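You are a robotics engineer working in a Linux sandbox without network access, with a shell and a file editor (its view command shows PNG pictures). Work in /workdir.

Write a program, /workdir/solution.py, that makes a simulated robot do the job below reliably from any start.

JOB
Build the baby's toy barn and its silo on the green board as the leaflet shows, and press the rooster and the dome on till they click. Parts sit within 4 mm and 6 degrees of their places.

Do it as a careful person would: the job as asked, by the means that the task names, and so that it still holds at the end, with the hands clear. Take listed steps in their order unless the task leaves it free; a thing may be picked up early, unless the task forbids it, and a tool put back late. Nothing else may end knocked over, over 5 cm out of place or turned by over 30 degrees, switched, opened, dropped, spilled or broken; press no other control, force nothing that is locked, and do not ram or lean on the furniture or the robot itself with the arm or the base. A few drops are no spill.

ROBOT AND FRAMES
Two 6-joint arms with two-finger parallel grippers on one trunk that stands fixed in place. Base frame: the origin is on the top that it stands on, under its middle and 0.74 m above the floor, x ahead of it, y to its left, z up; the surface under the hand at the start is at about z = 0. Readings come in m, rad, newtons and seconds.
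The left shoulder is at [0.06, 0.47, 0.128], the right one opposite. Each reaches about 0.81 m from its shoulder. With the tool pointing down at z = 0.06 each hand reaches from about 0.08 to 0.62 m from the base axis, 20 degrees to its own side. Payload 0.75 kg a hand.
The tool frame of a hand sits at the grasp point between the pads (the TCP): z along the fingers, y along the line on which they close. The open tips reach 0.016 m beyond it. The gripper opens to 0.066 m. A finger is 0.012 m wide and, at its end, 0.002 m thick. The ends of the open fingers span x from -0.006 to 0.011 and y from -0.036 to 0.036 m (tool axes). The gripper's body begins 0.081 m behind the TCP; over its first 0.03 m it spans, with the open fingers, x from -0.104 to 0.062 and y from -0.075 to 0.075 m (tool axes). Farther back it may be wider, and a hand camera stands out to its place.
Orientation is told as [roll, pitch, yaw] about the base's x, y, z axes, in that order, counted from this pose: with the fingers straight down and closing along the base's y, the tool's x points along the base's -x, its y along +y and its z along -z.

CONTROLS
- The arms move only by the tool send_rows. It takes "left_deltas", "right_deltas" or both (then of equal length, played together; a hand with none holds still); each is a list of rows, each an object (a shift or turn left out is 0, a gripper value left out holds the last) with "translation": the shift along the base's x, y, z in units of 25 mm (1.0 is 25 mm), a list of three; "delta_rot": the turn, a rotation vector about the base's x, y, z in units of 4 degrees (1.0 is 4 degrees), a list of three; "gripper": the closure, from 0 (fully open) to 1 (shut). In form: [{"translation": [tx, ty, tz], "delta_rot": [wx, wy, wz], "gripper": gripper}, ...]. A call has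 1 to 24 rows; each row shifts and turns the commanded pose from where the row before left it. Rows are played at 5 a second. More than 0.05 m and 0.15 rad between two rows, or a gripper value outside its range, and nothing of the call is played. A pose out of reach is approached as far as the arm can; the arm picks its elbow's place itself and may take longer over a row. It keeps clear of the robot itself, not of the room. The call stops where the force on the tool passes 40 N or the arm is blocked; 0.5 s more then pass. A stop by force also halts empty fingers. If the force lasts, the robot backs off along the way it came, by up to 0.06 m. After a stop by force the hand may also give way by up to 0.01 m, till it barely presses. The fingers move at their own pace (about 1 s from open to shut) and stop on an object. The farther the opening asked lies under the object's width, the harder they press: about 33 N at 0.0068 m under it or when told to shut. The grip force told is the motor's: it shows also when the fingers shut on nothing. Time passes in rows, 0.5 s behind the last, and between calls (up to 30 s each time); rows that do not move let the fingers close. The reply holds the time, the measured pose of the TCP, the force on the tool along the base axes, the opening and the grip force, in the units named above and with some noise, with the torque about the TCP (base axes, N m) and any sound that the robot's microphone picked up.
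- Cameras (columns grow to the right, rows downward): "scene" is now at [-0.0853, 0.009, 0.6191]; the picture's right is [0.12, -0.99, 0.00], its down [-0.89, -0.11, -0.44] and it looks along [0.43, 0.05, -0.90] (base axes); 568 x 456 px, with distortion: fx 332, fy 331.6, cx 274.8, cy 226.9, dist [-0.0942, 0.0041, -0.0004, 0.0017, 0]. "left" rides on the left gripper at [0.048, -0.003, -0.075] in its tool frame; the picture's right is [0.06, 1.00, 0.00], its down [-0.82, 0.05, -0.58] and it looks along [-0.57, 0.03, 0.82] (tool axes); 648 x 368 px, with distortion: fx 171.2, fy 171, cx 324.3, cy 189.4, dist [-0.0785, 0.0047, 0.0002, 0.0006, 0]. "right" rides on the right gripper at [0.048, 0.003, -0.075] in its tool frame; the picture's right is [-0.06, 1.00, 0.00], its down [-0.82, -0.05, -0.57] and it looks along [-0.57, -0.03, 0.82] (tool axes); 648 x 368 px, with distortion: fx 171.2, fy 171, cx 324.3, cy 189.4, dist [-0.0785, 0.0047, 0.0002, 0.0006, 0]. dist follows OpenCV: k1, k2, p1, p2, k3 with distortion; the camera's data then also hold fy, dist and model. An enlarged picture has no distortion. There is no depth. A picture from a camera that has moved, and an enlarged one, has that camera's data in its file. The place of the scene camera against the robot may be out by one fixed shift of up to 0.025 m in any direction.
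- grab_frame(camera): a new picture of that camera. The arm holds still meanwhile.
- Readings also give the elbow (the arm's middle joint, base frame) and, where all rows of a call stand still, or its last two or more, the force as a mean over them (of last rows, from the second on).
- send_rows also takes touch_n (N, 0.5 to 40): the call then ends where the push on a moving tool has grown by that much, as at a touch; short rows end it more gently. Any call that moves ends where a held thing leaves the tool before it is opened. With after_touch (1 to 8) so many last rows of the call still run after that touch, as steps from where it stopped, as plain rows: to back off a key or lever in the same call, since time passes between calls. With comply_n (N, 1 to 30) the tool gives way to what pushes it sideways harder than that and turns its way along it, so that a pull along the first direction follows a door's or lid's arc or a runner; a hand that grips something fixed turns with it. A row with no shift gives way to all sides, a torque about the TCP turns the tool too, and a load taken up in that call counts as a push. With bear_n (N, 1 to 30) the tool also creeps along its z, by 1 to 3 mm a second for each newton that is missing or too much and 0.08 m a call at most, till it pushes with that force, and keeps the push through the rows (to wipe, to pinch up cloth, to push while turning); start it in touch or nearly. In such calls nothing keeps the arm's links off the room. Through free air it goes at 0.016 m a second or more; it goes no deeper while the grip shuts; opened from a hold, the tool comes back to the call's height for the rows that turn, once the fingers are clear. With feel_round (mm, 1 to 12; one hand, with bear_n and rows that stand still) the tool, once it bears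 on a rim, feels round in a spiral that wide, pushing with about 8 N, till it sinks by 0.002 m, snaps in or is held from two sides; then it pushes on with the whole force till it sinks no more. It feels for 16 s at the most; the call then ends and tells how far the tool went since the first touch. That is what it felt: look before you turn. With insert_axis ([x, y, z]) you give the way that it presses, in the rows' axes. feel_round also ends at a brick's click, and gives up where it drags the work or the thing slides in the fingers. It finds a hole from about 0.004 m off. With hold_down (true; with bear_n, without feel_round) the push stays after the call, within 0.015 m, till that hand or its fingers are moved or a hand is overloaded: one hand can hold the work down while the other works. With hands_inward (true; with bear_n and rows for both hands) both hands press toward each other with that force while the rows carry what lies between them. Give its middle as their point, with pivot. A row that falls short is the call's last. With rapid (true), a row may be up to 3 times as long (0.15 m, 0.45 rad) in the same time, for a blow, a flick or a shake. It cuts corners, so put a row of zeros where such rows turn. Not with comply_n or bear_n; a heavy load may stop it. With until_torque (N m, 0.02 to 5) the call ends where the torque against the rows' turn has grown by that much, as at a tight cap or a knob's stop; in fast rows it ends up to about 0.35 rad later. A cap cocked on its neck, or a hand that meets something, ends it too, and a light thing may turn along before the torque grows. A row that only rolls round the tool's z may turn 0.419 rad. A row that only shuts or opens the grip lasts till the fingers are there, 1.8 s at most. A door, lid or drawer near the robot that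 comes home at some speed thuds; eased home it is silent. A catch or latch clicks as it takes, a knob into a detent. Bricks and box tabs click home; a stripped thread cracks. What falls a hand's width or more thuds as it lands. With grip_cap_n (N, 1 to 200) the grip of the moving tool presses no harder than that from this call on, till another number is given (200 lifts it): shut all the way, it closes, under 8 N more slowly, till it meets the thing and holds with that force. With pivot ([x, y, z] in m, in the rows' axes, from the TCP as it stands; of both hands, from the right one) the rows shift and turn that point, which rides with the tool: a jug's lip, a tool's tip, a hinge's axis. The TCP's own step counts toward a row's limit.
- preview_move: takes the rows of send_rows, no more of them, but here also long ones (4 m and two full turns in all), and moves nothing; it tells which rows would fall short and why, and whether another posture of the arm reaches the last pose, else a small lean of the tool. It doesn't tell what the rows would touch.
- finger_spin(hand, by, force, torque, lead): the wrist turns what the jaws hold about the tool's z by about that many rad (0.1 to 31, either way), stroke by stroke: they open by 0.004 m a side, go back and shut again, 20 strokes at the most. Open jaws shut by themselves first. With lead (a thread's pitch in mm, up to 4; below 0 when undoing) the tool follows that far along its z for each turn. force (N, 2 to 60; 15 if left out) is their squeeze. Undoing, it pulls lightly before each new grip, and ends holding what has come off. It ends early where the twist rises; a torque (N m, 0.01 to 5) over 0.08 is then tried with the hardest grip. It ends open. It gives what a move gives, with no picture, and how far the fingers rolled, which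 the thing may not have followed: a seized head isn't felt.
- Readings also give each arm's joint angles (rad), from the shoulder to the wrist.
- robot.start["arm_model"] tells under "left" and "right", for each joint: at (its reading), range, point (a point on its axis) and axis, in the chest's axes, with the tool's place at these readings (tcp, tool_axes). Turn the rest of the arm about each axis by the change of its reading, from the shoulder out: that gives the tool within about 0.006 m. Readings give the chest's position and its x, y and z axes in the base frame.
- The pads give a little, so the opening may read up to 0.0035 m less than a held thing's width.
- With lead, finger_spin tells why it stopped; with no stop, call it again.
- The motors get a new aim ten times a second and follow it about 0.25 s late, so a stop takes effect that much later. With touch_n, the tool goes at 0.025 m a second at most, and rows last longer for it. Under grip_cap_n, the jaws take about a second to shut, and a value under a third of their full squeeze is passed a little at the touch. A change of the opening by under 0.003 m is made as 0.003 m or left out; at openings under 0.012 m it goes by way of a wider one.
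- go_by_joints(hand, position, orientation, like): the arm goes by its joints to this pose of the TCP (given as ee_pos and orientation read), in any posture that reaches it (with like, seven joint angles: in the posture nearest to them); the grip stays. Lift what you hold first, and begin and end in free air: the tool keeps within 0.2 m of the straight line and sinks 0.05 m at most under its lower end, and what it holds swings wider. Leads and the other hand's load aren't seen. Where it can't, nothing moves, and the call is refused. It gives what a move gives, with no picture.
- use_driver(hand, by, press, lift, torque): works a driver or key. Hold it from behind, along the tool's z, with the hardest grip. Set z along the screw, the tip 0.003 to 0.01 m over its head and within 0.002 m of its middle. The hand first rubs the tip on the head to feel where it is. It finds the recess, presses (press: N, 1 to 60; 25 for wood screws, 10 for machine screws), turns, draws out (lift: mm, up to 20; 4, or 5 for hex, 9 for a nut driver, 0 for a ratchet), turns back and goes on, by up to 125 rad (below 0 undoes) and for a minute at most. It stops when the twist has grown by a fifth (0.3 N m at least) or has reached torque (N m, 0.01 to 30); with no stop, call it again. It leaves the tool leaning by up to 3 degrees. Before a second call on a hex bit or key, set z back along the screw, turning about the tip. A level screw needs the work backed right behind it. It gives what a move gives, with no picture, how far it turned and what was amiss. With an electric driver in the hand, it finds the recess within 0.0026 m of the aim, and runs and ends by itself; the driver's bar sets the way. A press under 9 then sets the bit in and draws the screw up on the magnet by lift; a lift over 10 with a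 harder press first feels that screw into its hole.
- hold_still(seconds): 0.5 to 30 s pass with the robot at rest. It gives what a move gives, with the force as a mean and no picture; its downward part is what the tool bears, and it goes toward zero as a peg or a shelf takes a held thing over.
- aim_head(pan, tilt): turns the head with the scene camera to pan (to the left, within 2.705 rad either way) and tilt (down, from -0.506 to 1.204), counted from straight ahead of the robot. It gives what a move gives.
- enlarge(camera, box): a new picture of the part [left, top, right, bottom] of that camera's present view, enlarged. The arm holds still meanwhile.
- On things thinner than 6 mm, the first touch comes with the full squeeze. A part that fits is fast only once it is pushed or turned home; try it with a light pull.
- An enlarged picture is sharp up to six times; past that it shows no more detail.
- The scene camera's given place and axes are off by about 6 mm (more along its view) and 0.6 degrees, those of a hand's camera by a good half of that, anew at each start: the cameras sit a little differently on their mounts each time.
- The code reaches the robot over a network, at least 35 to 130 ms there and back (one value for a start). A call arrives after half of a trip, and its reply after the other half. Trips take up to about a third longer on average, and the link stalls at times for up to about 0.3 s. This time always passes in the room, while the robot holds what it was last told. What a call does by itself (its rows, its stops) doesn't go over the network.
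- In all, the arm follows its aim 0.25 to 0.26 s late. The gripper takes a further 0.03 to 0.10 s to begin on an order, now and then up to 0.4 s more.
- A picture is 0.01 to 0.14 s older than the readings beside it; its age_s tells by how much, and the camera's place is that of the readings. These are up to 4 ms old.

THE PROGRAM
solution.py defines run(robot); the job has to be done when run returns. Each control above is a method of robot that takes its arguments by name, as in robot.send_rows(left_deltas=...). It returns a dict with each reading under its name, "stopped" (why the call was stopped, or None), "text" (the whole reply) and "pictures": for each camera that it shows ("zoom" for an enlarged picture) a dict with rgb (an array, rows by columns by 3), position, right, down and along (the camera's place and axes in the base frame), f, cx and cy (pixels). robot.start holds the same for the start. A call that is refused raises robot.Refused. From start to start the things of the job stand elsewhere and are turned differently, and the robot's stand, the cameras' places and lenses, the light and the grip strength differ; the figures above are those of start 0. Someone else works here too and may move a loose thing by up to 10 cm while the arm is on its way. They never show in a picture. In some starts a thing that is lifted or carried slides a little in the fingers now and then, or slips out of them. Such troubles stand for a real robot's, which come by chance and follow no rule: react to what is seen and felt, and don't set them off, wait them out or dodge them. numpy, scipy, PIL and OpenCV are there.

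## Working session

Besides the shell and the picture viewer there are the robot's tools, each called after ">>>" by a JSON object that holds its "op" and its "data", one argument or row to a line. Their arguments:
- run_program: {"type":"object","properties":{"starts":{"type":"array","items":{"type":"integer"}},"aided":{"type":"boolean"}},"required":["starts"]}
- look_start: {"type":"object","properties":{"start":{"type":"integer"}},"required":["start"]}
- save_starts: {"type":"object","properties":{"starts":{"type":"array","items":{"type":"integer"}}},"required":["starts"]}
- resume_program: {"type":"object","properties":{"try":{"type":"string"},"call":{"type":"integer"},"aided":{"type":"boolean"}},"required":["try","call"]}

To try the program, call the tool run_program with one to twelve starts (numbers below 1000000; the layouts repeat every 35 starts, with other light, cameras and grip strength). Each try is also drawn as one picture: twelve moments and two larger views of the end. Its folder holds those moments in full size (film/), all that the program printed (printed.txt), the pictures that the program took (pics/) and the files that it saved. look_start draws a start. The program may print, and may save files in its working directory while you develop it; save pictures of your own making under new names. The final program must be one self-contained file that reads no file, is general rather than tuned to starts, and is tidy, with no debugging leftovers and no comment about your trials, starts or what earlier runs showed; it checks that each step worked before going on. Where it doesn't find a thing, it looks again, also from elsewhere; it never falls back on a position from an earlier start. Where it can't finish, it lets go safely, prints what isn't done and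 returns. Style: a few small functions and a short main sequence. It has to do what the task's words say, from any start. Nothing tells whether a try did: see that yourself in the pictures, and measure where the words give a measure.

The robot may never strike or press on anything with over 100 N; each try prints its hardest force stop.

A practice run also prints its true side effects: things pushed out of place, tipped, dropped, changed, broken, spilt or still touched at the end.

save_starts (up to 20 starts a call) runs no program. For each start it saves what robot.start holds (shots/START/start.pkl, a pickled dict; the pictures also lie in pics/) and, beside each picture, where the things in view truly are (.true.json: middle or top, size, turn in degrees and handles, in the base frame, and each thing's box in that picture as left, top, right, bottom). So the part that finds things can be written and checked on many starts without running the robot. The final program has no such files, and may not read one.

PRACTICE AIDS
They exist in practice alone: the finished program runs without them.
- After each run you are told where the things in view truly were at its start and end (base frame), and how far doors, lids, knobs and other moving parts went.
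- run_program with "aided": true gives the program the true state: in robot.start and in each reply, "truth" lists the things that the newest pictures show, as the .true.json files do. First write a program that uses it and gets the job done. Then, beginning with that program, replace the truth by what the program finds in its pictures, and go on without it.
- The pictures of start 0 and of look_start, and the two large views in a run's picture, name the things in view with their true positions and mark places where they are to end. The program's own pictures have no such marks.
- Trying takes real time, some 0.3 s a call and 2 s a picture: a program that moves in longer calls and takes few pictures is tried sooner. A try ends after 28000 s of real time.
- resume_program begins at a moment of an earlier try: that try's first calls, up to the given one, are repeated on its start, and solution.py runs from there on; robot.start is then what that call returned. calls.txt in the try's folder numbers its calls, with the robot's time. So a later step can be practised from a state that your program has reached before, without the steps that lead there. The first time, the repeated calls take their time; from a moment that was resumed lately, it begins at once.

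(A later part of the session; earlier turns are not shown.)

View /workdir/view/a.jpg

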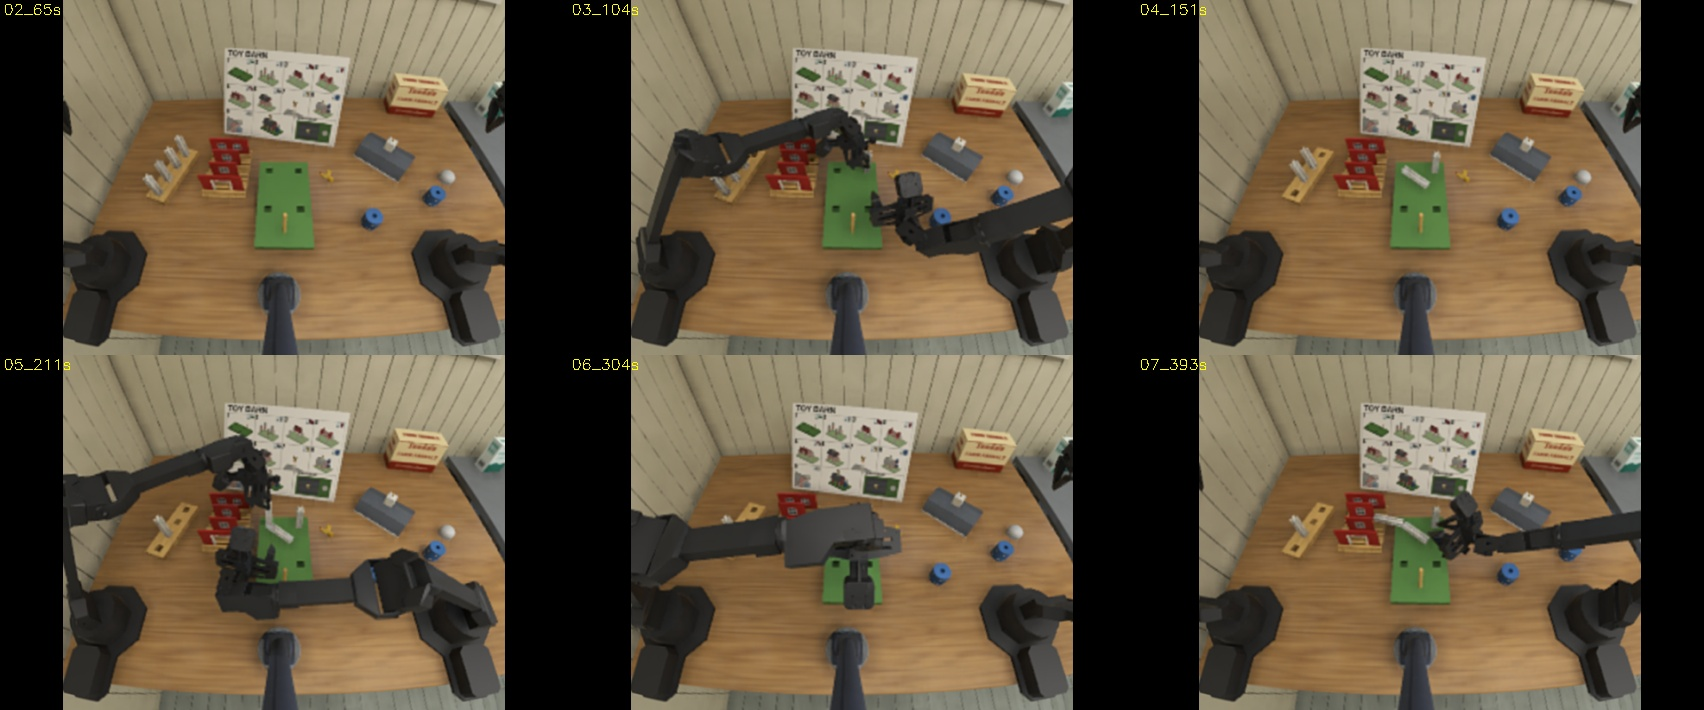

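```bash
cd /workdir; wc -l dev/p[0-9]*.py; cat /tmp/ed.py; cat dev/p7*.py
```

```text
   202 dev/p1_geometry.py
   166 dev/p2_models.py
   254 dev/p3_vision.py
   285 dev/p4_arm.py
   288 dev/p5_plan.py
   346 dev/p6_bench.py
   532 dev/p7_job.py
  2073 total
def sub(path,old,new):
    s=open('/workdir/dev/'+path).read(); assert s.count(old)==1,(path,old,s.count(old)); open('/workdir/dev/'+path,'w').write(s.replace(old,new))
def swap(path,start,end,new):
    s=open('/workdir/dev/'+path).read(); assert s.count(start)==1,(path,start,s.count(start)); a=s.index(start); b=s.index(end,a+1) if end else len(s)
    open('/workdir/dev/'+path,'w').write(s[:a]+new+s[b:])
import glob,os
P={int(os.path.basename(f)[1]):os.path.basename(f) for f in glob.glob('/workdir/dev/p[0-9]*.py')}


# ---------------------------------------------------------------- taking and passing parts

def on_top(shift, angle):
    """The covariance of a thing that may have been pushed over the table (mm, degrees)."""
    return spread((shift, shift, 0.3), (0.1, 0.1, angle))


def sight(bench, arm, part, doubt):
    """Looks at a part that the hand is near. It has to be where it was, give or take the doubt (mm, degrees)."""
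    if part.parent is None:
        loose = {part: spread((doubt, doubt, doubt / 2), (doubt / 4, doubt / 4, doubt))}
    elif part.parent in bench.things:
        loose = {part.parent: spread((doubt, doubt, 1), (0.3, 0.3, doubt / 2)), part: spread(1, 1.5)}
    else:
        loose = {part: spread(doubt / 4, doubt / 8) + bench.other(arm).in_grip(doubt / 3)[part]}
    if not bench.shows(bench.look(arm, loose, corners_of(loose, 3 * doubt)), part):
        raise Mishap(f"the {part.name} is not where it was")


def approach(bench, arm, part, grasp, opening):
    """Brings the fingers to a pose on a part, by sight."""
    bench.travel(arm, arm.joints_for(part.world @ grasp @ pose(-BACK * Z)), opening)
    sight(bench, arm, part, 4)
    arm.slide(part.world @ grasp @ pose(-BACK / 2 * Z))
    sight(bench, arm, part, 1.5)
    arm.slide(part.world @ grasp, 8 * MM)
    arm.settle(part.world @ grasp, arm.hand, (1, 1, 1.2), 1.5, 8)


def grip(bench, arm, part, grasp, width):
    """Closes a hand on a part, which may be in the other hand."""
    approach(bench, arm, part, grasp, ajar(width))
    try:
        arm.grip(0)
    except Mishap:      # the robot halts if the part slides out of the other hand as this one takes it
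        for each in bench.arms:
            each.sync()
        arm.grip(0)
    if not -4 * MM < arm.width - width < 2.5 * MM:
        release(arm)
        if part.parent is None:
            bench.forget(part)
        raise Mishap(f"the {part.name} was not gripped well")
    slip = gap(inverse(part.world @ grasp) @ arm.hand.T, np.eye(4))
    part.haunts = part.haunts if bench.other(arm).held else (Frame(part.T, part.parent),)
    part.parent, part.T = arm.hand, inverse(grasp @ moved(np.eye(4), slip * [1, 0, 1, 0, 1, 0]))
    arm.held, arm.gripped, arm.pinch = part, part.T, arm.width


def release(arm):
    """Opens the fingers and draws the hand back along them."""
    width, arm.held = arm.pinch if arm.held else arm.width, None
    arm.grip(ajar(width))
    arm.slide(arm.hand.T @ pose(-BACK * Z))


def check_grip(bench, arm):
    """Sees how a part sits in the fingers."""
    if abs(arm.width - arm.pinch) > 3 * MM:
        raise Mishap(f"the {arm.held.name} has left the fingers")
    bench.look(arm, arm.in_grip(1.5), corners_of([arm.held], 15))


def lift(bench, arm):
    """Raises the held part till it is free of what it stood in."""
    heights = np.arange(LIFTS[-1], 0.14, 10 * MM)
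    room = clearance(carry(raised(arm.held.world, heights), arm.held.shape.edges[:, :3]), 0, bench.but(arm.held))
    arm.slide(raised(arm.hand.T, heights[np.argmax(room > 8 * MM)]), 8 * MM)


def best_turn(bench, arm, goal):
    """Of the turns in which the held part looks as at the goal, the least awkward: how much so, and the turn."""
    part = arm.held
    grasps = goal @ KINDS[part.name].turns @ inverse(part.T)
    costs = strain(arm, visit(grasps, entry_heights(part, goal)), arm.pinch, bench.but(part))
    return costs.min(), KINDS[part.name].turns[costs.argmin()]


def choose_hand(bench, giver, goal):
    """Passes the held part to the other hand if that one can better take it to the goal. Gives who holds it."""
    part, taker, direct = giver.held, bench.other(giver), best_turn(bench, giver, goal)[0]
    if direct < DETOUR + 1 or not passes(part):
        return giver
    cost, *way = best_handover(part, giver, [(0, inverse(part.T), giver.pinch)], taker, goal, bench.but(part))
    note('HANDOVER direct %.1f pass %.1f' % (direct, cost))
    if direct <= cost + DETOUR:
        return giver
    bench.travel(giver, giver.joints_for(way[1] @ inverse(part.T)))
    check_grip(bench, giver)
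    grip(bench, taker, part, *way[2:])
    release(giver)
    bench.go_home(giver)
    check_grip(bench, taker)
    return taker


def resting_places(bench, part):
    """Where a part can be put aside: a wall in a free slot of its stand, anything else on the table."""
    if "wall" not in part.name:
        spots = free_spots(part, bench.but(part))[:12]
        return [Frame(spot @ rest) for rest in [np.eye(4)] + resting_poses(part)[::9] for spot in spots]
    stand = next(thing for thing in bench.things if thing.name == "stand")
    slots = [Frame(pose(np.array(place) * MM), stand) for _, place in CONTENTS["stand"]]
    return [slot for slot in slots if all(np.linalg.norm(slot.place - wall.place) > 0.01 for wall in bench.on(stand))]


def set_down(bench, arm, wish=None):
    """Puts the held part aside: where it is wished, if the hand can, or else on a free spot."""
    part = arm.held
    spots = ([] if wish is None else [Frame(wish)]) + resting_places(bench, part)
    if spots and spots[0].parent:
        arm = choose_hand(bench, arm, spots[0].world)
    spot = next((spot for spot in spots if np.isfinite(best_turn(bench, arm, spot.world)[0])), None)
    if spot is None:
        raise Mishap(f"there is no spot for the {part.name}")
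    if spot.parent:
        return put(bench, arm, spot)
    spot = spot.T @ best_turn(bench, arm, spot.T)[1]
    bench.travel(arm, arm.joints_for(arm.grasp_for(part, raised(spot, HOVER))))
    check_grip(bench, arm)
    arm.slide(arm.grasp_for(part, raised(spot, GAP)), 6 * MM)
    arm.settle(raised(spot, -MM), part, (3, 3, 1.2), 1, 8)
    part.parent, part.T = None, raised(part.world, spot[2, 3] - part.place[2])
    release(arm)


def choose_leg(bench, parts, goal):
    """The best leg by which one of these parts gets to the goal, or nearer to it."""
    choices = []
    for part in parts:
        for T in twins(part):
            part.T = T
            choices.append((best_way(bench.arms, part, goal, bench.but(part)), T))
    leg, T = min(choices, key=lambda choice: choice[0].cost)
    leg.part.T = T
    note('LEG', leg.part.name, leg.arm.name, 'cost %.1f' % leg.cost, 'spot', leg.spot is not None, 'axis', leg.grasp[:3, 2], leg.grasp[:3, 3] * 1000)
    if np.isinf(leg.cost):
        bench.forget(leg.part)
        raise Mishap(f"neither arm can get at the {leg.part.name}")
    return leg


def fetch(bench, parts, goal):
    """Gets one of these parts into a hand that can take it to the goal."""
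    for _ in range(4):
        arm, spot = next((arm for arm in bench.arms if arm.held), None), None
        if arm is None:
            leg = choose_leg(bench, parts, goal)
            arm, spot = leg.arm, leg.spot
            bench.go_home(bench.other(arm))
            grip(bench, arm, leg.part, leg.grasp, leg.width)
            lift(bench, arm)
        check_grip(bench, arm)
        if arm.held in parts:
            arm = choose_hand(bench, arm, goal if spot is None else spot)
            if spot is None and np.isfinite(best_turn(bench, arm, goal)[0]):
                return arm
        set_down(bench, arm, spot)
    raise Mishap(f"no hand got a good hold of the {parts[0].name}")


# ---------------------------------------------------------------- fitting parts

Entry = namedtuple("Entry", "tip mouth depth")      # a frame on the held part, where it goes in, and how far (mm)
ASIDE = np.array([0 * X, 0 * X, Y, -Y, X, -X])      # to which side of a mouth a tip is aimed, from try to try
STIR = np.array([(0, 0, 0), (1, 1, 0), (1, -1, 0), (-1, -1, 0), (-1, 1, 0), (0, 0, 0)]) * [1.5, 2, 0]


def watch(bench, arm, goal, seats, place):
    """Looks at the held part, at a place on its way to the goal and at the loose parts there."""
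    part, loose = arm.held, {goal.root: on_top(1, 0.4), **arm.in_grip(0.7)}
    loose.update({seat: play(seat, seat.world, (0.3, 0.3, 0.1), 0.7) for seat in seats})
    views = bench.look(arm, loose, np.vstack([corners_of([part] + seats), place + box((-35,) * 3, (35,) * 3) * MM]))
    if bench.denies(views, part):
        raise Mishap(f"the {part.name} is not where it was in the fingers")
    if any(bench.denies(views, seat, 48, 0.2) for seat in seats):
        raise Mishap(f"what the {part.name} goes onto is not there")


def arrive(bench, arm, goal):
    """Brings the held part over its goal, and the other hand's camera beside it."""
    part, base = arm.held, goal.root
    bench.travel(arm, arm.joints_for(arm.grasp_for(part, raised(goal.world, entry_heights(part, goal.world)[-1]))))
    bench.stand_by(arm, visit(arm.grasp_for(part, goal.world), entry_heights(part, goal.world)))
    views = bench.look(arm, {base: on_top(3, 1), **arm.in_grip(1.5)}, corners_of([base, part]))
    if not bench.shows(views, base) or not bench.shows(views, part):
        raise Mishap(f"the {base.name} or the {part.name} is not where it was")


def offset(frame, T):
    """The step, in the axes of a pose, from that pose to a frame."""
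    return gap(inverse(T) @ frame.world, np.eye(4))


def inside(entry):
    x, y, z = offset(entry.tip, entry.mouth.world)[:3] / MM
    return z < -2.5 and abs(x) < 6 and abs(y) < 3


def enter(bench, arm, goal, entries, seats, shift):
    """Brings each tip in turn over its mouth, this exactly (mm), and lowers it in. What isn't in is tried anew."""
    part, shift, checks, sinks = arm.held, np.array(shift), 0, []
    for _ in range(24):
        if not (entries_left := list(itertools.dropwhile(inside, entries))):
            return
        if np.isinf(best_turn(bench, arm, goal.world)[0]):
            raise Mishap(f"the {part.name} has slid too far in the fingers")
        tip, mouth, depth = entries_left[0]
        aim = mouth.world @ pose(ASIDE[sinks.count(tip) % len(ASIDE)] * np.minimum(3 * shift, 1.3) * MM)
        above = arm.arc(arm.joints_for(arm.grasp_for(tip, aim)), GAP)
        hover = arm.pose_at(above) @ inverse(arm.hand.T) @ tip.world
        miss = abs(offset(tip, hover))
        note('   miss', len(entries_left), offset(tip, hover))
        if checks > 4 or checks and (miss[:3] < [1.5, 1.5, 2] * shift * MM).all() and miss[3:].max() < 3 * DEG:
            arm.sink(tip.place[2] - mouth.place[2] + depth * MM)
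            checks, sinks = 0, sinks + [tip]
        else:
            if (rise := max(entry.mouth.place[2] - entry.tip.place[2] for entry in entries_left)) > -MM:
                arm.slide(raised(arm.hand.T, rise + GAP + 2 * MM), 6 * MM)
            if abs(offset(tip, hover)[:3]).max() > GAP or miss[3:].max() > 3 * DEG:
                arm.slide(arm.grasp_for(tip, hover), 6 * MM)
            arm.settle(hover, tip, shift, (1.5, 1.5, 0.6))
            checks += 1
        watch(bench, arm, goal, seats, mouth.place)
        note('   sunk' if not checks else '   at', offset(tip, mouth.world), 'F', arm.force)
    raise Mishap(f"the {part.name} did not go in")


def off_groove(wall, post):
    """Whether a wall's lower corner has come half way down a post outside its groove."""
    ends = np.outer([1, -1], np.vstack(wall.shape.corners)[:, 0].max() * X)
    x, y, z = min(carry(inverse(post.world) @ wall.world, ends), key=lambda end: np.linalg.norm(end[:2]))
    return z < 66 * MM and max(abs(x), abs(y)) > 8.9 * MM


def lower(bench, arm, goal, seats, patience):
    """Slides the held part down by sight, and eases it so many times where it binds. Tells if it got to its place."""
    part, aim, height = arm.held, np.inf, np.inf
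    while True:
        before, (*aside, height) = height, offset(part, goal.world)[:3]
        note('   lower', offset(part, goal.world), 'F', arm.force)
        binds = height > min(aim + 6 * MM, before - MM)
        if height < 2.5 * MM or binds and not patience:
            return height < 4 * MM
        if binds or np.linalg.norm(aside) > 2.3 * MM:
            arm.settle(raised(goal.world, height + 2 * MM), part, (0.7, 0.7, 2), 1, 6)
        aim, patience = height - 25 * MM if height > 30 * MM else -MM, patience - binds
        arm.slide(arm.grasp_for(part, raised(goal.world, aim)), 5 * MM)
        watch(bench, arm, goal, seats, goal.place)
        if any(seat.name == "post" and off_groove(part, seat) for seat in seats):
            note('   off groove')
            return False


def press(arm, frame, travel):
    """Presses straight down with a frame on the hand, harder and harder, till it clicks or has gone this far."""
    seat = aim = frame.world
    for force in range(3, 43, 3):
        if arm.clicked or arm.force[2] > 35 or frame.place[2] < seat[2, 3] - travel:
            break
        aim = raised(pose(0.6 * (seat - frame.world)[:3, 3] * [1, 1, 0]) @ aim, frame.place[2] - aim[2, 3])
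        arm.push(frame, aim, force)
        note('   push', force, gap(inverse(seat) @ frame.world, np.eye(4)), 'F', arm.force)
    arm.push(frame, raised(seat, frame.place[2] - seat[2, 3]), 0)


def groove(post, goal):
    """The top of that groove of a post which faces a wall's place, turned like that place."""
    tops = carry(post.world, ring(5.2, 99, 4) * MM)
    mouth = Frame(pose(min(tops, key=lambda top: np.linalg.norm(top - goal.place)), goal.world[:3, :3]))
    mouth.attach(post)
    return mouth


def fit_wall(bench, arm, goal):
    """Tips a wall so that one lower corner goes into its groove first, then the other; then slides it down.

    On the way the wall is stirred a little, so that an end which has come down beside its groove finds it.
    """
    wall, posts, entries = arm.held, [], []
    half = np.vstack(wall.shape.corners)[:, 0].max()
    side = np.sign((inverse(wall.world) @ arm.camera.world)[0, 3])
    for end, room, depth in ((side, 2.3, 8), (-side, 1.0, 8)):
        corner = end * half * X
        posts.append(min(bench.placed("post"), key=lambda post: np.linalg.norm(post.place - carry(goal.world, corner))))
        mouth = groove(posts[-1], goal)
        mouth.T = mouth.T @ pose(-end * room * MM * X) @ about(Y, side * min(7.5 * MM / half, 8.5 * DEG))
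        entries.append(Entry(Frame(pose(corner), wall), mouth, depth))
    enter(bench, arm, goal, entries, posts, (0.8, 0.22, 1.5))
    for height in (66, 38, 26, 38):
        stirred = arm.grasp_for(wall, goal.world @ pose((STIR + height * Z) * MM))
        arm.slide(stirred[0], 4 * MM)
        arm.follow(arm.joints_for(stirred), 1.5 * MM)
        if lower(bench, arm, goal, posts, 0):
            return
    if any(off_groove(wall, post) for post in posts):
        raise Mishap(f"the {wall.name} has missed a groove")


def fit_part(bench, arm, goal):
    """Puts the held part into its socket or over its peg, and presses it if it is one that clicks."""
    part, seats = arm.held, [] if goal.parent is goal.root else [goal.parent]
    mouth = Frame(pose(entry_depth(part, goal.world) * Z), goal)
    enter(bench, arm, goal, [Entry(part, mouth, 7)], seats, (0.5, 0.5, 1.5))
    if lower(bench, arm, goal, seats, 3) and part.name in BUTTONS:
        press(arm, part, 4 * MM)


def inspect(bench, arm, part, fall=0.0):
    """Sees where a part has come to rest, which may have sunk by up to so much since it was let go."""
    part.world = raised(part.world, -fall / 2)
    loose = {part.root: on_top(1, 0.4), part: spread((1.5, 1.5, 1.5 + fall / 2 / MM), 1.5)}
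    if not bench.shows(bench.look(arm, loose, corners_of([part], 30)), part):
        raise Mishap(f"the {part.name} is not where it was put")


def put(bench, arm, goal):
    """Fits the held part into its place and lets go of it."""
    part, goal.T = arm.held, goal.T @ best_turn(bench, arm, goal.world)[1]
    part.haunts += (goal,)
    arrive(bench, arm, goal)
    try:
        (fit_wall if "wall" in part.name and goal.root is bench.board else fit_part)(bench, arm, goal)
    except Mishap:
        if not arm.clicked:
            raise
    part.attach(goal.parent)
    if part.name in BUTTONS and part.place[2] < goal.place[2] + 4 * MM:
        part.world = goal.world
    release(arm)
    inspect(bench, arm, part, max(part.place[2] - goal.place[2], 0))


def press_home(bench, part):
    """Presses a part that lies loosely in its place, with the edge of the shut fingertips."""
    button, ways = pose(np.array(BUTTONS[part.name]) * MM), []
    turns = about(Z, np.arange(0, 360, 20 if part.name == "dome" else 180) * DEG)
    for arm, lean in itertools.product(bench.arms, range(-48, 49, 12)):
        edge = np.array([2.5 - 4.5 * np.sign(lean), 0, 16]) * MM
        touches = button @ turns @ about(Z, 90 * DEG) @ about(Y, lean * DEG) @ DOWN @ pose(-edge)
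        costs = strain(arm, visit(part.world @ touches, LIFTS[:1]), 0, bench.but(part)) + (lean / 30) ** 2
        ways.append((costs.min(), arm, touches[costs.argmin()], edge))
    cost, arm, touch, edge = min(ways, key=lambda way: way[0])
    if np.isinf(cost):
        raise Mishap(f"neither arm can press the {part.name}")
    bench.go_home(bench.other(arm))
    approach(bench, arm, part, raised(touch, MM), 0)
    press(arm, Frame(pose(edge), arm.hand), 10 * MM)
    arm.slide(arm.hand.T @ pose(-BACK * Z))
    inspect(bench, arm, part)


# ---------------------------------------------------------------- the job

# The leaflet's steps: each part with its place (mm) and its turn (degrees) on the board.
STEPS = [("post", (x, y, 8), 0) for x, y in SOCKETS] + [
    ("window wall", (-40, 48, 22), 0), ("end wall", (-110, 0, 22), 90), ("end wall", (30, 0, 22), 90),
    ("door wall", (-40, -48, 22), 0), ("roof", (-40, 0, 101), 0), ("rooster", (-40, 0, 187), 0),
    ("drum", (100, 0, 22), 0), ("drum", (100, 0, 70), 0), ("dome", (100, 0, 118), 0)]
ROOF = [step[0] for step in STEPS].index("roof")
BUTTONS = {"rooster": (-2.5, 0, 33.7), "dome": (0, 0, 34)}      # where to press the parts that click


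def goal_of(bench, step):
    """The frame of a step's place. The rooster's rides on the roof, the others on the board."""
    name, place, yaw = step
    goal = Frame(pose(np.array(place) * MM) @ about(Z, yaw * DEG), bench.board)
    for roof in bench.placed("roof") if name == "rooster" else ():
        goal.world = pose(carry(roof.world, 86 * MM * Z), goal.world[:3, :3])
        goal.attach(roof)
    return goal


def sits(part, goal):
    """Whether a part is within 4 mm, at its foot and at its middle, and within 6 degrees of its place."""
    axis = np.outer([0, np.vstack(part.shape.corners)[:, 2].max() / 2], Z)
    off = np.linalg.norm(carry(part.world, axis) - carry(goal.world, axis), axis=1).max()
    askew = min(np.linalg.norm(gap(T, part.world)[3:]) for T in goal.world @ KINDS[part.name].turns)
    return off < 4 * MM and (askew < 6 * DEG or part.name in ("drum", "dome"))


def seated(bench, step):
    """The part that sits in a step's place, if any."""
    return next((part for part in bench.placed(step[0]) if sits(part, goal_of(bench, step))), None)


def undone(bench):
    """The steps that are still to do. What is under the roof was checked as it went in."""
    steps = STEPS[ROOF:] if seated(bench, STEPS[ROOF]) else STEPS
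    return [step for step in steps if not (step[0] in bench.clicked if step[0] in BUTTONS else seated(bench, step))]


def spares(bench, step, within=np.inf):
    """The parts that could fill a step's place, this near to it as seen from above."""
    used, place = [seated(bench, other) for other in STEPS], goal_of(bench, step).place
    return [thing for thing in bench.but(*used)
            if thing.name == step[0] and np.linalg.norm((thing.place - place)[:2]) < within]


def build(bench, step):
    """Does one step, and sees that the part sits in its place and has clicked if it should."""
    goal = goal_of(bench, step)
    for arm in bench.arms:
        arm.clicked = False
    try:
        if part := seated(bench, step):
            press_home(bench, part)
        else:
            put(bench, fetch(bench, spares(bench, step, 20 * MM) or spares(bench, step), goal.world), goal)
    finally:
        bench.clicked.update(step[0] for arm in bench.arms if arm.clicked)
    note('PLACED', step[0], *[offset(p, goal.world) for p in bench.placed(step[0]) if np.linalg.norm(p.place - goal.place) < 0.03])
    if step in undone(bench):
        raise Mishap(f"the {step[0]} is not home yet")


def clear_hands(bench):
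    """Takes both hands out from among the things, and home."""
    reply = bench.robot.hold_still(seconds=1)
    for arm in bench.arms:
        arm.read(reply)
        if arm.held and abs(arm.width - arm.pinch) > 3 * MM:
            bench.forget(arm.held)
            arm.held = None
    for arm in sorted((arm for arm in bench.arms if arm.away), key=lambda arm: bool(arm.held)):
        if arm.held:
            lift(bench, arm)
        elif clearance(*arm.balls(arm.joints, arm.width), bench.things) < 15 * MM:
            release(arm)
        bench.go_home(arm)


def recover(bench):
    """Brings the hands clear, and sees where everything is."""
    clear_hands(bench)
    for arm in bench.arms:
        arm.sync()
    bench.take_stock()


def empty_hands(bench):
    """Sets down what the hands hold, and takes them clear."""
    for arm in bench.arms:
        if arm.held:
            set_down(bench, arm)
    clear_hands(bench)


def insist(bench, action, *arguments):
    """Carries out an action. After a mishap it takes stock and tries again.

    If the mishaps go on, it learns the arms' errors afresh and takes the part anew.
    """
    for attempt in range(12):
        try:
            if attempt:
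                recover(bench)
            for arm in bench.arms if attempt % 4 == 2 and bench.board else ():
                bench.calibrate(arm)
            if attempt in (4, 8):
                empty_hands(bench)
            return action(*arguments)
        except Mishap as mishap:
            print("Mishap:", mishap)
            for arm in bench.arms:
                arm.snags += [arm.joints] * arm.away
    raise Unfinished("too many mishaps")


def prepare(bench):
    """Clears the view, learns the robot's errors and finds the parts."""
    for arm in bench.arms:
        arm.sync()
        arm.follow([arm.arc(arm.joints, 0.1), arm.home], PACE, OPEN)
        bench.find_fingers(arm)
    bench.find_wall()
    bench.find_board()
    bench.find_fixture("leaflet", np.arange(0.42, 0.66, 0.07), np.arange(-0.3, 0.31, 0.1))
    bench.find_fixture("carton", np.arange(0.62, 0.73, 0.05), np.arange(-0.65, -0.24, 0.05))
    for arm in bench.arms:
        insist(bench, bench.calibrate, arm)
    bench.lost = [new_group(name) for name in ("stand", "holder", "roof", "drum", "drum", "dome", "rooster")]
    insist(bench, bench.find)


def stuck(bench):
    """The steps that aren't done, though a part is at their place."""
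    return [step for step in undone(bench) if spares(bench, step, 20 * MM)]


def advance(bench):
    """Does the first step that isn't done. A wall that is stuck comes before it, since it pushes the rest aside."""
    if stuck(bench):
        recover(bench)
        for arm in bench.arms:
            bench.survey(arm, 2)
    for step in [step for step in stuck(bench) if "wall" in step[0]][-1:] or undone(bench)[:1]:
        build(bench, step)


def assemble(bench):
    """Does the steps in their order, till a last look with the hands clear finds them all done."""
    for _ in range(2 * len(STEPS)):
        insist(bench, advance, bench)
        if not undone(bench):
            insist(bench, recover, bench)
        if not undone(bench):
            return
    raise Unfinished("the parts don't stay in their places")


def let_go(bench):
    """Sets down what the hands still hold, and takes them clear."""
    try:
        clear_hands(bench)
        empty_hands(bench)
    except (Mishap, bench.robot.Refused) as reason:
        print("The hands could not be cleared:", reason)


def run(robot):
    bench = Bench(robot)
    try:
        prepare(bench)
        assemble(bench)
        print("Done: the barn and its silo stand, and the rooster and the dome have clicked.")
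    except (Unfinished, Mishap, robot.Refused) as reason:
        print("Stopped:", reason)
        let_go(bench)
        print("Not done:", ", ".join(step[0] for step in (undone(bench) if bench.board else STEPS)))
```

```bash
cd /workdir; cat dev/p6*.py
```

```text
# ---------------------------------------------------------------- seeing where things are

HEAD_TILT, PACE = 0.95, 36 * MM
COLOURS = {"board": GREEN, "stand": RED, "holder": WHITE, "roof": GREY, "drum": BLUE, "dome": WHITE,
           "rooster": YELLOW, "post": WHITE, "window wall": RED, "end wall": RED, "door wall": RED}
CONTENTS = {"stand": [(name, (0, y, 8)) for name, y in
                      (("door wall", -75), ("end wall", -25), ("end wall", 25), ("window wall", 75))],
            "holder": [("post", (0, y, 5)) for y in (-84, -28, 28, 84)]}
FRAMEWORK = ("post", "window wall", "end wall", "door wall")     # the parts that the roof covers
SIDES = {"rooster": (100, -100, 0), "post": (90, 0), "drum": (0, 90), "dome": (0, 180), "roof": (0, 122, -122),
         **dict.fromkeys(("window wall", "end wall", "door wall"), (90, 0, 20, 40, 60))}


class Unfinished(Exception):
    """The job can't be carried on."""


def new_group(name):
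    """A thing of this name, followed by what stands in it."""
    root = Frame(np.eye(4), None, SHAPES[name], name)
    return [root] + [Frame(pose(np.array(p) * MM), root, SHAPES[n], n) for n, p in CONTENTS.get(name, ())]


def corners_of(things, margin=0.0):
    points = np.vstack([thing.corners for thing in things])
    return np.vstack([points + margin * MM * step for step in np.vstack([np.eye(3), -np.eye(3)])])


def resting_poses(root):
    """The ways in which a thing may lie on the table."""
    tipped = about(X, np.array(SIDES.get(root.name, [0])) * DEG)
    lowest = carry(tipped, np.vstack(root.shape.corners))[..., 2].min(1)
    yaws = about(Z, np.arange(0, 180 if root.name in ("post", "roof", "drum") else 360, 10) * DEG)
    return [yaw @ T for T in raised(tipped, -lowest)
            for yaw in yaws[:1 if root.name in ("drum", "dome") and abs(T[2, 2]) > 0.9 else None]]


class Bench:
    """The robot and what it knows of the things before it."""

    def __init__(self, robot):
        self.robot, self.arms = robot, [Arm(robot, "left"), Arm(robot, "right")]
        self.level, self.head = np.eye(4), np.eye(4)        # the head camera's error, and its pose as told
        self.things, self.board = [Frame(np.eye(4), shape=fixtures_shape())] + [arm.foot for arm in self.arms], None
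        self.lost = []                                      # the things to be found, each with what it carries
        self.clicked = set()                                # the names of the parts that have clicked

    def other(self, arm):
        return self.arms[arm is self.arms[0]]

    def but(self, *parts):
        return [thing for thing in self.things if thing not in parts]

    def on(self, *frames):
        return [thing for thing in self.things if any(thing.rides_on(frame) for frame in frames)]

    def placed(self, name):
        return [thing for thing in self.on(self.board) if thing.name == name]

    def screens(self):
        """All that may hide a thing."""
        return self.things + [f for arm in self.arms for f in (arm.hand, arm.forearm, arm.upper, *arm.fingers)]

    # -- pictures

    def view(self, arm, points=None):
        """A picture by an arm's camera, or by the head's for None, enlarged round the points if they are in sight."""
        name = arm.name if arm else "scene"
        lens = self.robot.start["pictures"][name]
        size = np.array(lens["rgb"].shape[1::-1])
        low, high = np.zeros(2), size
        if points is not None:
            local = carry(inverse(arm.camera.world if arm else self.level @ self.head), points)
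            slopes = local[:, :2] / np.maximum(local[:, 2:], 0.01)
            squares = np.minimum((slopes ** 2).sum(1, keepdims=True), 5)
            pixels = slopes * (1 + squares * (lens["dist"][0] + squares * lens["dist"][1])) * lens["f"]
            pixels += [lens["cx"], lens["cy"]]
            low, high = np.maximum(pixels.min(0) - 7, 0), np.minimum(pixels.max(0) + 7, size)
            if (high - low).min() < 16:
                return None
            span = size * np.clip(((high - low) / size).max(), 1 / 6, 1)
            low = np.clip((low + high - span) / 2, 0, size - span)
            high = low + span
        picture = self.robot.enlarge(camera=name, box=[int(round(v)) for v in (*low, *high)])["pictures"]["zoom"]
        if arm:
            arm.note_camera(picture)
            return View(picture, arm.camera)
        self.head = camera_pose(picture)
        return View(picture, Frame(self.level @ self.head))

    def turn_head(self, pan):
        self.robot.aim_head(pan=pan, tilt=HEAD_TILT)
        return self.view(None)

    def look(self, arm, loose, points):
        """Fits the hands at work, and the loose frames (frame: covariance), to pictures of these points.

        The first loose frame is the landmark, unless it is in the hand. If it is gone, nothing is learnt.
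        """
        arms = [arm] + [other for other in self.arms if other is not arm and other.away]
        seen = {eye: view for eye in [None] + arms if (view := self.view(eye, points))}
        views, screens = list(seen.values()), self.screens()
        priors = {**{eye.hand: eye.hand_doubt()[0] for eye in arms}, **loose}
        anchors = {frame: frame.T.copy() for frame in priors}
        free = [frame for frame in loose if not frame.rides_on(arm.hand)]
        for eye, view in seen.items() if free else ():
            frame, more = (eye.hand, spread(1 if None in seen else 4, 0.2)) if eye else (free[0], 0)
            search([view], self.on(*free), screens, frame, priors[frame] + more)
        for frame, prior in loose.items():
            for share in (1, 0.1) if prior[:3, :3].trace() > (3 * MM) ** 2 else (1,):
                search(views, self.on(frame), screens, frame, prior * share, rounds=5, tries=200)
        left = refine(views, self.on(*loose), screens, priors, anchors)
        if free and (self.denies(views, free[0]) or None in seen and self.denies([seen[None]], free[0], 48)):
            for frame in priors:
                frame.T = anchors[frame]
            if free[0].name in KINDS and free[0].parent is None:
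                self.seek(views, free[0], [free[0].T] * 2, lambda scale: {free[0]: spread(2 * scale, scale)})
            raise Mishap(f"the {free[0].name} is not where it was")
        for eye in arms:
            eye.learn(left[eye.hand])
            if eye.held in loose:
                self.seek(views, eye.held, [eye.held.T, eye.gripped], eye.in_grip)
        return views

    def seek(self, views, part, starts, doubt):
        """Seeks a part farther afield if the pictures bear it out badly: from these poses, with a growing doubt."""
        screens, middle = self.screens(), np.vstack(part.shape.corners).mean(0)
        share, count = support(views, part, screens)
        fits = [(share * count / (count + 22) + 0.08, part.T)]
        for scale, part.T in itertools.product((2, 4, 4, 8, 8), starts) if share < 0.7 else ():
            prior = doubt(scale)
            for narrowing in (1, 0.1):
                search(views, [part], screens, part, prior[part] * narrowing)
            refine(views, [part], screens, prior)
            share, count = support(views, part, screens)
            far = min(np.linalg.norm(carry(part.T - T, middle)) for T in starts)
            fits.append((share * count / (count + 22) - 5 * far, part.T))
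            if share > 0.8:
                break
        part.T = best_of(fits)[1]

    def shows(self, views, thing):
        """Whether the pictures bear out that a thing is where it is thought to be."""
        share, count = support(views, thing, self.screens())
        return share > 0.45 and count > 12

    def denies(self, views, thing, least=24, below=0.35):
        """Whether the pictures show the place of a thing, but not the thing."""
        share, count = support(views, thing, self.screens())
        return share < below and count > least

    # -- finding things

    def match(self, view, group, prior):
        """Fits a thing, with what it carries, to one picture. Gives the share of their edges that are found."""
        screens = self.screens() + [thing for thing in group if thing not in self.things]
        search([view], group, screens, group[0], prior)
        refine([view], group, screens, {group[0]: prior})
        shares, counts = np.array([support([view], thing, screens) for thing in group]).T
        return shares @ counts / (counts.sum() + 18)

    def spot(self, group, wide, arm):
        """Looks for a thing, with what it carries, in a wide picture and then closely. Tells if it is there."""
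        root, tried = group[0], []
        root.parent, members = None, group[1:] if root.name in CONTENTS else [root]
        bases = [thing for thing in self.things if thing.name in BASES and root.haunts and root.name not in BASES]
        colour, known = COLOURS[root.name] if members else WOOD, self.but(*bases)
        recipe = root, members or [root], colour, resting_poses(root), known, bases
        haunts = [(haunt.world, spread(4, 2)) for haunt in root.haunts]
        level = spread((7, 7, 4 if self.board else 18), (0.6, 0.6, 6))
        priors = [level] + [spread((10, 10, 10), (8, 8, 8))] * bool(haunts)      # what fell may lean on something
        for T in [T for T, _ in haunts] + guesses(wide, *recipe):
            if len(tried) == 4 + len(haunts) or any(np.linalg.norm(T[:3, 3] - place) < 0.06 for place in tried):
                continue
            tried.append(T[:3, 3])
            root.world = T
            close, fits = self.view(arm, corners_of(group, 20)), []
            for rest, doubt in haunts + list(itertools.product(guesses(close, *recipe)[:5], priors)) if close else ():
                root.T = rest
                share = self.match(close, group, doubt) - 4 * doubt[3, 3]
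                share -= 0.08 * min(sum(np.linalg.norm(root.place - place) < 0.012 for place in root.missed), 3)
                if not any(like.name == root.name and np.linalg.norm(like.place - root.place) < 0.02 for like in known):
                    fits.append((share - 0.03 * (root.T - rest)[2, 3] ** 2 / doubt[2, 2], root.T))
            if fits and best_of(fits)[0] > 0.5:
                root.T = best_of(fits)[1]
                root.attach(next((h.parent for h in root.haunts if np.linalg.norm(h.place - root.place) < 0.015), None))
                self.things += group
                return True
        return False

    def outlooks(self):
        """Wide pictures of the table: by the head, turned this way and that, and then by the hands."""
        for pan in (0, -0.55, 0.55):
            yield self.turn_head(pan), None
        for arm in self.arms[::-1] if self.board else ():
            places = [(x, y * arm.side, 0) for x, y in ((0.08, 0.66), (0.36, 0.55), (0.42, 0.15), (0.12, 0.15))]
            for place in [group[0].haunts[0].place for group in self.lost if group[0].haunts] + places:
                q, costs = self.viewpoints(arm, np.array(place))
                if len(q):
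                    self.travel(arm, q[costs.argmin()], None if arm.held else OPEN)
                    yield self.view(arm), arm
            self.go_home(arm)

    def find(self):
        """Finds the things that are lost, each with what it carries."""
        for wide, arm in self.outlooks() if self.lost else ():
            self.lost = [group for group in self.lost if not self.spot(group, wide, arm)]
            if not self.lost:
                break
        self.turn_head(0)
        if self.lost:
            raise Mishap("not found: " + ", ".join(group[0].name for group in self.lost))

    def forget(self, thing):
        """Counts a thing as lost, with what it carries."""
        group = [thing] + [rider for rider in self.on(thing) if rider is not thing]
        if not any(thing.parent is arm.hand for arm in self.arms):
            thing.haunts = (Frame(thing.T, thing.parent),) + thing.haunts[-1:]
            thing.missed += (thing.place,)
        thing.attach(None)
        self.things, self.lost = self.but(*group), self.lost + [group]

    def find_board(self):
        """Finds the board, and by it how the head camera stands over the table."""
        self.lost = [new_group("board")]
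        board = self.lost[0][0]
        self.find()
        flat = pose(board.place * [1, 1, 0]) @ about(Z, heading(board.world))
        self.level, board.T, self.board = flat @ inverse(board.T), flat, board

    def find_fixture(self, name, xs, ys):
        """Finds a thing that stands about these places, facing the robot, so as to keep clear of it."""
        thing, wide, fits = new_group(name)[0], self.view(None), []
        for x, y in itertools.product(xs, ys):
            thing.T = pose((x, y, 0)) @ about(Z, -90 * DEG)
            for share in (1, 0.1):
                score = search([wide], [thing], [], thing, spread((30, 40, 3), (0.1, 0.1, 10)) * share, 5, 200)
            fits.append((score, thing.T))
        score, thing.T = best_of(fits)
        note('FIXTURE', name, score, thing.place * 1000, heading(thing.T) / DEG)
        if score > 0.3:
            self.things.append(thing)

    def find_wall(self):
        """Finds where the table ends on the left, and keeps the arms from the wall and the window sill there."""
        view, ys = self.turn_head(0.6), np.arange(0.54, 0.9, 0.005)
        pixels = view.project(np.array([[(x, y, 0) for y in ys] for x in np.arange(0.45, 0.75, 0.02)]))[0]
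        tones = cv2.remap(view.tones, pixels.astype(np.float32), None, cv2.INTER_LINEAR)
        warmth = np.median(tones[..., 1] - tones[..., 2], axis=0)
        edge = ys[2:-2][np.argmax(warmth[:-4] - warmth[4:])]
        wall = solid(((-900, -5, 0), (900, 200, 900)), ((-900, -70, 420), (-200, 0, 900)))
        self.things.append(Frame(pose(edge * Y), shape=wall))

    def take_stock(self):
        """Looks at everything again, and finds what is no longer where it was."""
        for root in [thing for thing in self.things if thing.parent is None and thing.name in COLOURS]:
            group = self.on(root)
            if (root.name not in CONTENTS or len(group) > 1) and (view := self.view(None, corners_of(group, 10))):
                before = root.T
                self.match(view, group, spread((2, 2, 0.5), (0.1, 0.1, 1)))
                shut_in = FRAMEWORK if root is self.board and self.placed("roof") else ()
                gone = [thing for thing in group if thing.name not in shut_in and self.denies([view], thing)]
                root.T = before if root in gone else root.T
                for thing in [root] if root in gone else gone[::-1]:
                    self.forget(thing)
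        self.find()

    # -- moving about

    def way(self, arm, q, opening=None):
        return route(arm, q, arm.width if opening is None else opening, self.but(arm.held), self.other(arm))

    def travel(self, arm, q, opening=None):
        """Takes an arm to these joint angles; the other one makes room if it has to and can."""
        way, other = self.way(arm, q, opening), self.other(arm)
        if way is None and other.away and (aside := self.way(other, other.home)) is not None:
            other.follow(aside, PACE)
            way = self.way(arm, q, opening)
        if way is None:
            raise Mishap(f"the {arm.name} arm has no clear way")
        arm.follow(way, PACE, opening)
        note('   travel off %.1f' % (np.linalg.norm(arm.pose_at(q)[:3, 3] - arm.hand.place) / MM))
        if arm.adrift:
            arm.sync()
            arm.follow([q], PACE)

    def go_home(self, arm):
        if arm.away:
            self.travel(arm, arm.home)

    def viewpoints(self, arm, place, distances=(0.3, 0.34), lean=0.9, lowest=0.2):
        """Joint angles from which an arm's camera looks at a place, and how awkward each set is."""
        yaws, leans, distances = RANDOM.uniform([-np.pi, -0.3, distances[0]], [np.pi, lean, distances[1]], (600, 3)).T
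        poses = pose(place) @ about(Z, yaws) @ about(Y, -leans) @ pose(np.outer(distances, Z)) @ DOWN
        poses = poses @ about(Y, 0.17) @ pose(-arm.mount[:3, 3])
        q = arm.joints_for(poses)
        costs = strain(arm, poses[:, None], OPEN, self.but(arm.held)) + 20 * np.maximum(lowest - poses[:, 2, 3], 0)
        if arm.held:
            costs += TIGHT * (clearance(arm.load(q), 0, self.but(arm.held)) < 40 * MM)
        return q[costs < TIGHT], (costs + 0.2 * abs(q[:, 5]))[costs < TIGHT]

    def stand_by(self, arm, way):
        """Puts the other camera where it sees the held part from the side, clear of the hand's way (poses)."""
        other, part = self.other(arm), arm.held
        points = carry(raised(part.world, -HOVER), part.shape.edges[::12, :3])
        place = np.r_[part.place[:2], part.place[2] - HOVER + 15 * MM]
        q, costs = self.viewpoints(other, place, (0.18, 0.5), 1.35, 0.1)
        eyes, balls = (other.pose_at(q) @ other.camera.T)[:, :3, 3], other.balls(q, other.width)
        costs = costs + 4 * (1 - abs(unit(eyes - place) @ arm.hand.T[:3, 1])) + 5 * np.linalg.norm(eyes - place, axis=1)
        sight = np.linspace(place, self.head[:3, 3], 12), np.linspace(50, 0, 12) * MM
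        costs += between(balls, sight) < 0
        middles, radii = arm.balls(arm.joints_for(way), OPEN)
        busy = np.vstack([*middles, points]), np.r_[np.tile(radii, len(way)), np.zeros(len(points))]
        screens, choices = self.but(part) + [arm.hand, arm.forearm, arm.upper], []
        for i in np.argsort(costs):
            if len(choices) < 15 and between((balls[0][i], balls[1]), busy) > 50 * MM:
                hid = np.any([hidden(eyes[i], points, screen, 0) for screen in screens], axis=0).mean()
                choices.append((costs[i] + 6 * hid, i))
        for _, i in sorted(choices)[:5]:
            if (way := self.way(other, q[i])) is not None:
                return other.follow(way, PACE)

    def find_fingers(self, arm):
        """Learns how the camera sits on the hand, by the open fingertips."""
        views, prior = [self.view(arm, carry(arm.hand.T, box((-8, -42, -14), (16, 42, 20)) * MM))], spread(4, 0.01)
        search(views, arm.fingers, [], arm.camera, prior)
        refine(views, arm.fingers, [], {arm.camera: prior})

    def survey(self, arm, count):
        """Measures the board, the parts on it and an arm's errors, by that arm's camera from so many sides."""
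        loose = {self.board: spread(0.5, 0.1)}
        loose.update({part: spread(1.5, 1.5) for part in self.on(self.board) if part is not self.board})
        q, costs = self.viewpoints(arm, self.board.place)
        for _ in range(min(count, len(q))):
            best = q[costs.argmin()]
            costs += 3 * np.exp(-((q - best) ** 2).sum(1) / 0.6)
            self.travel(arm, best)
            self.look(arm, loose, corners_of(loose))
        self.go_home(arm)

    def calibrate(self, arm):
        """Learns an arm's errors afresh."""
        arm.doubt = FIRST_DOUBT.copy()
        self.survey(arm, 4)
```

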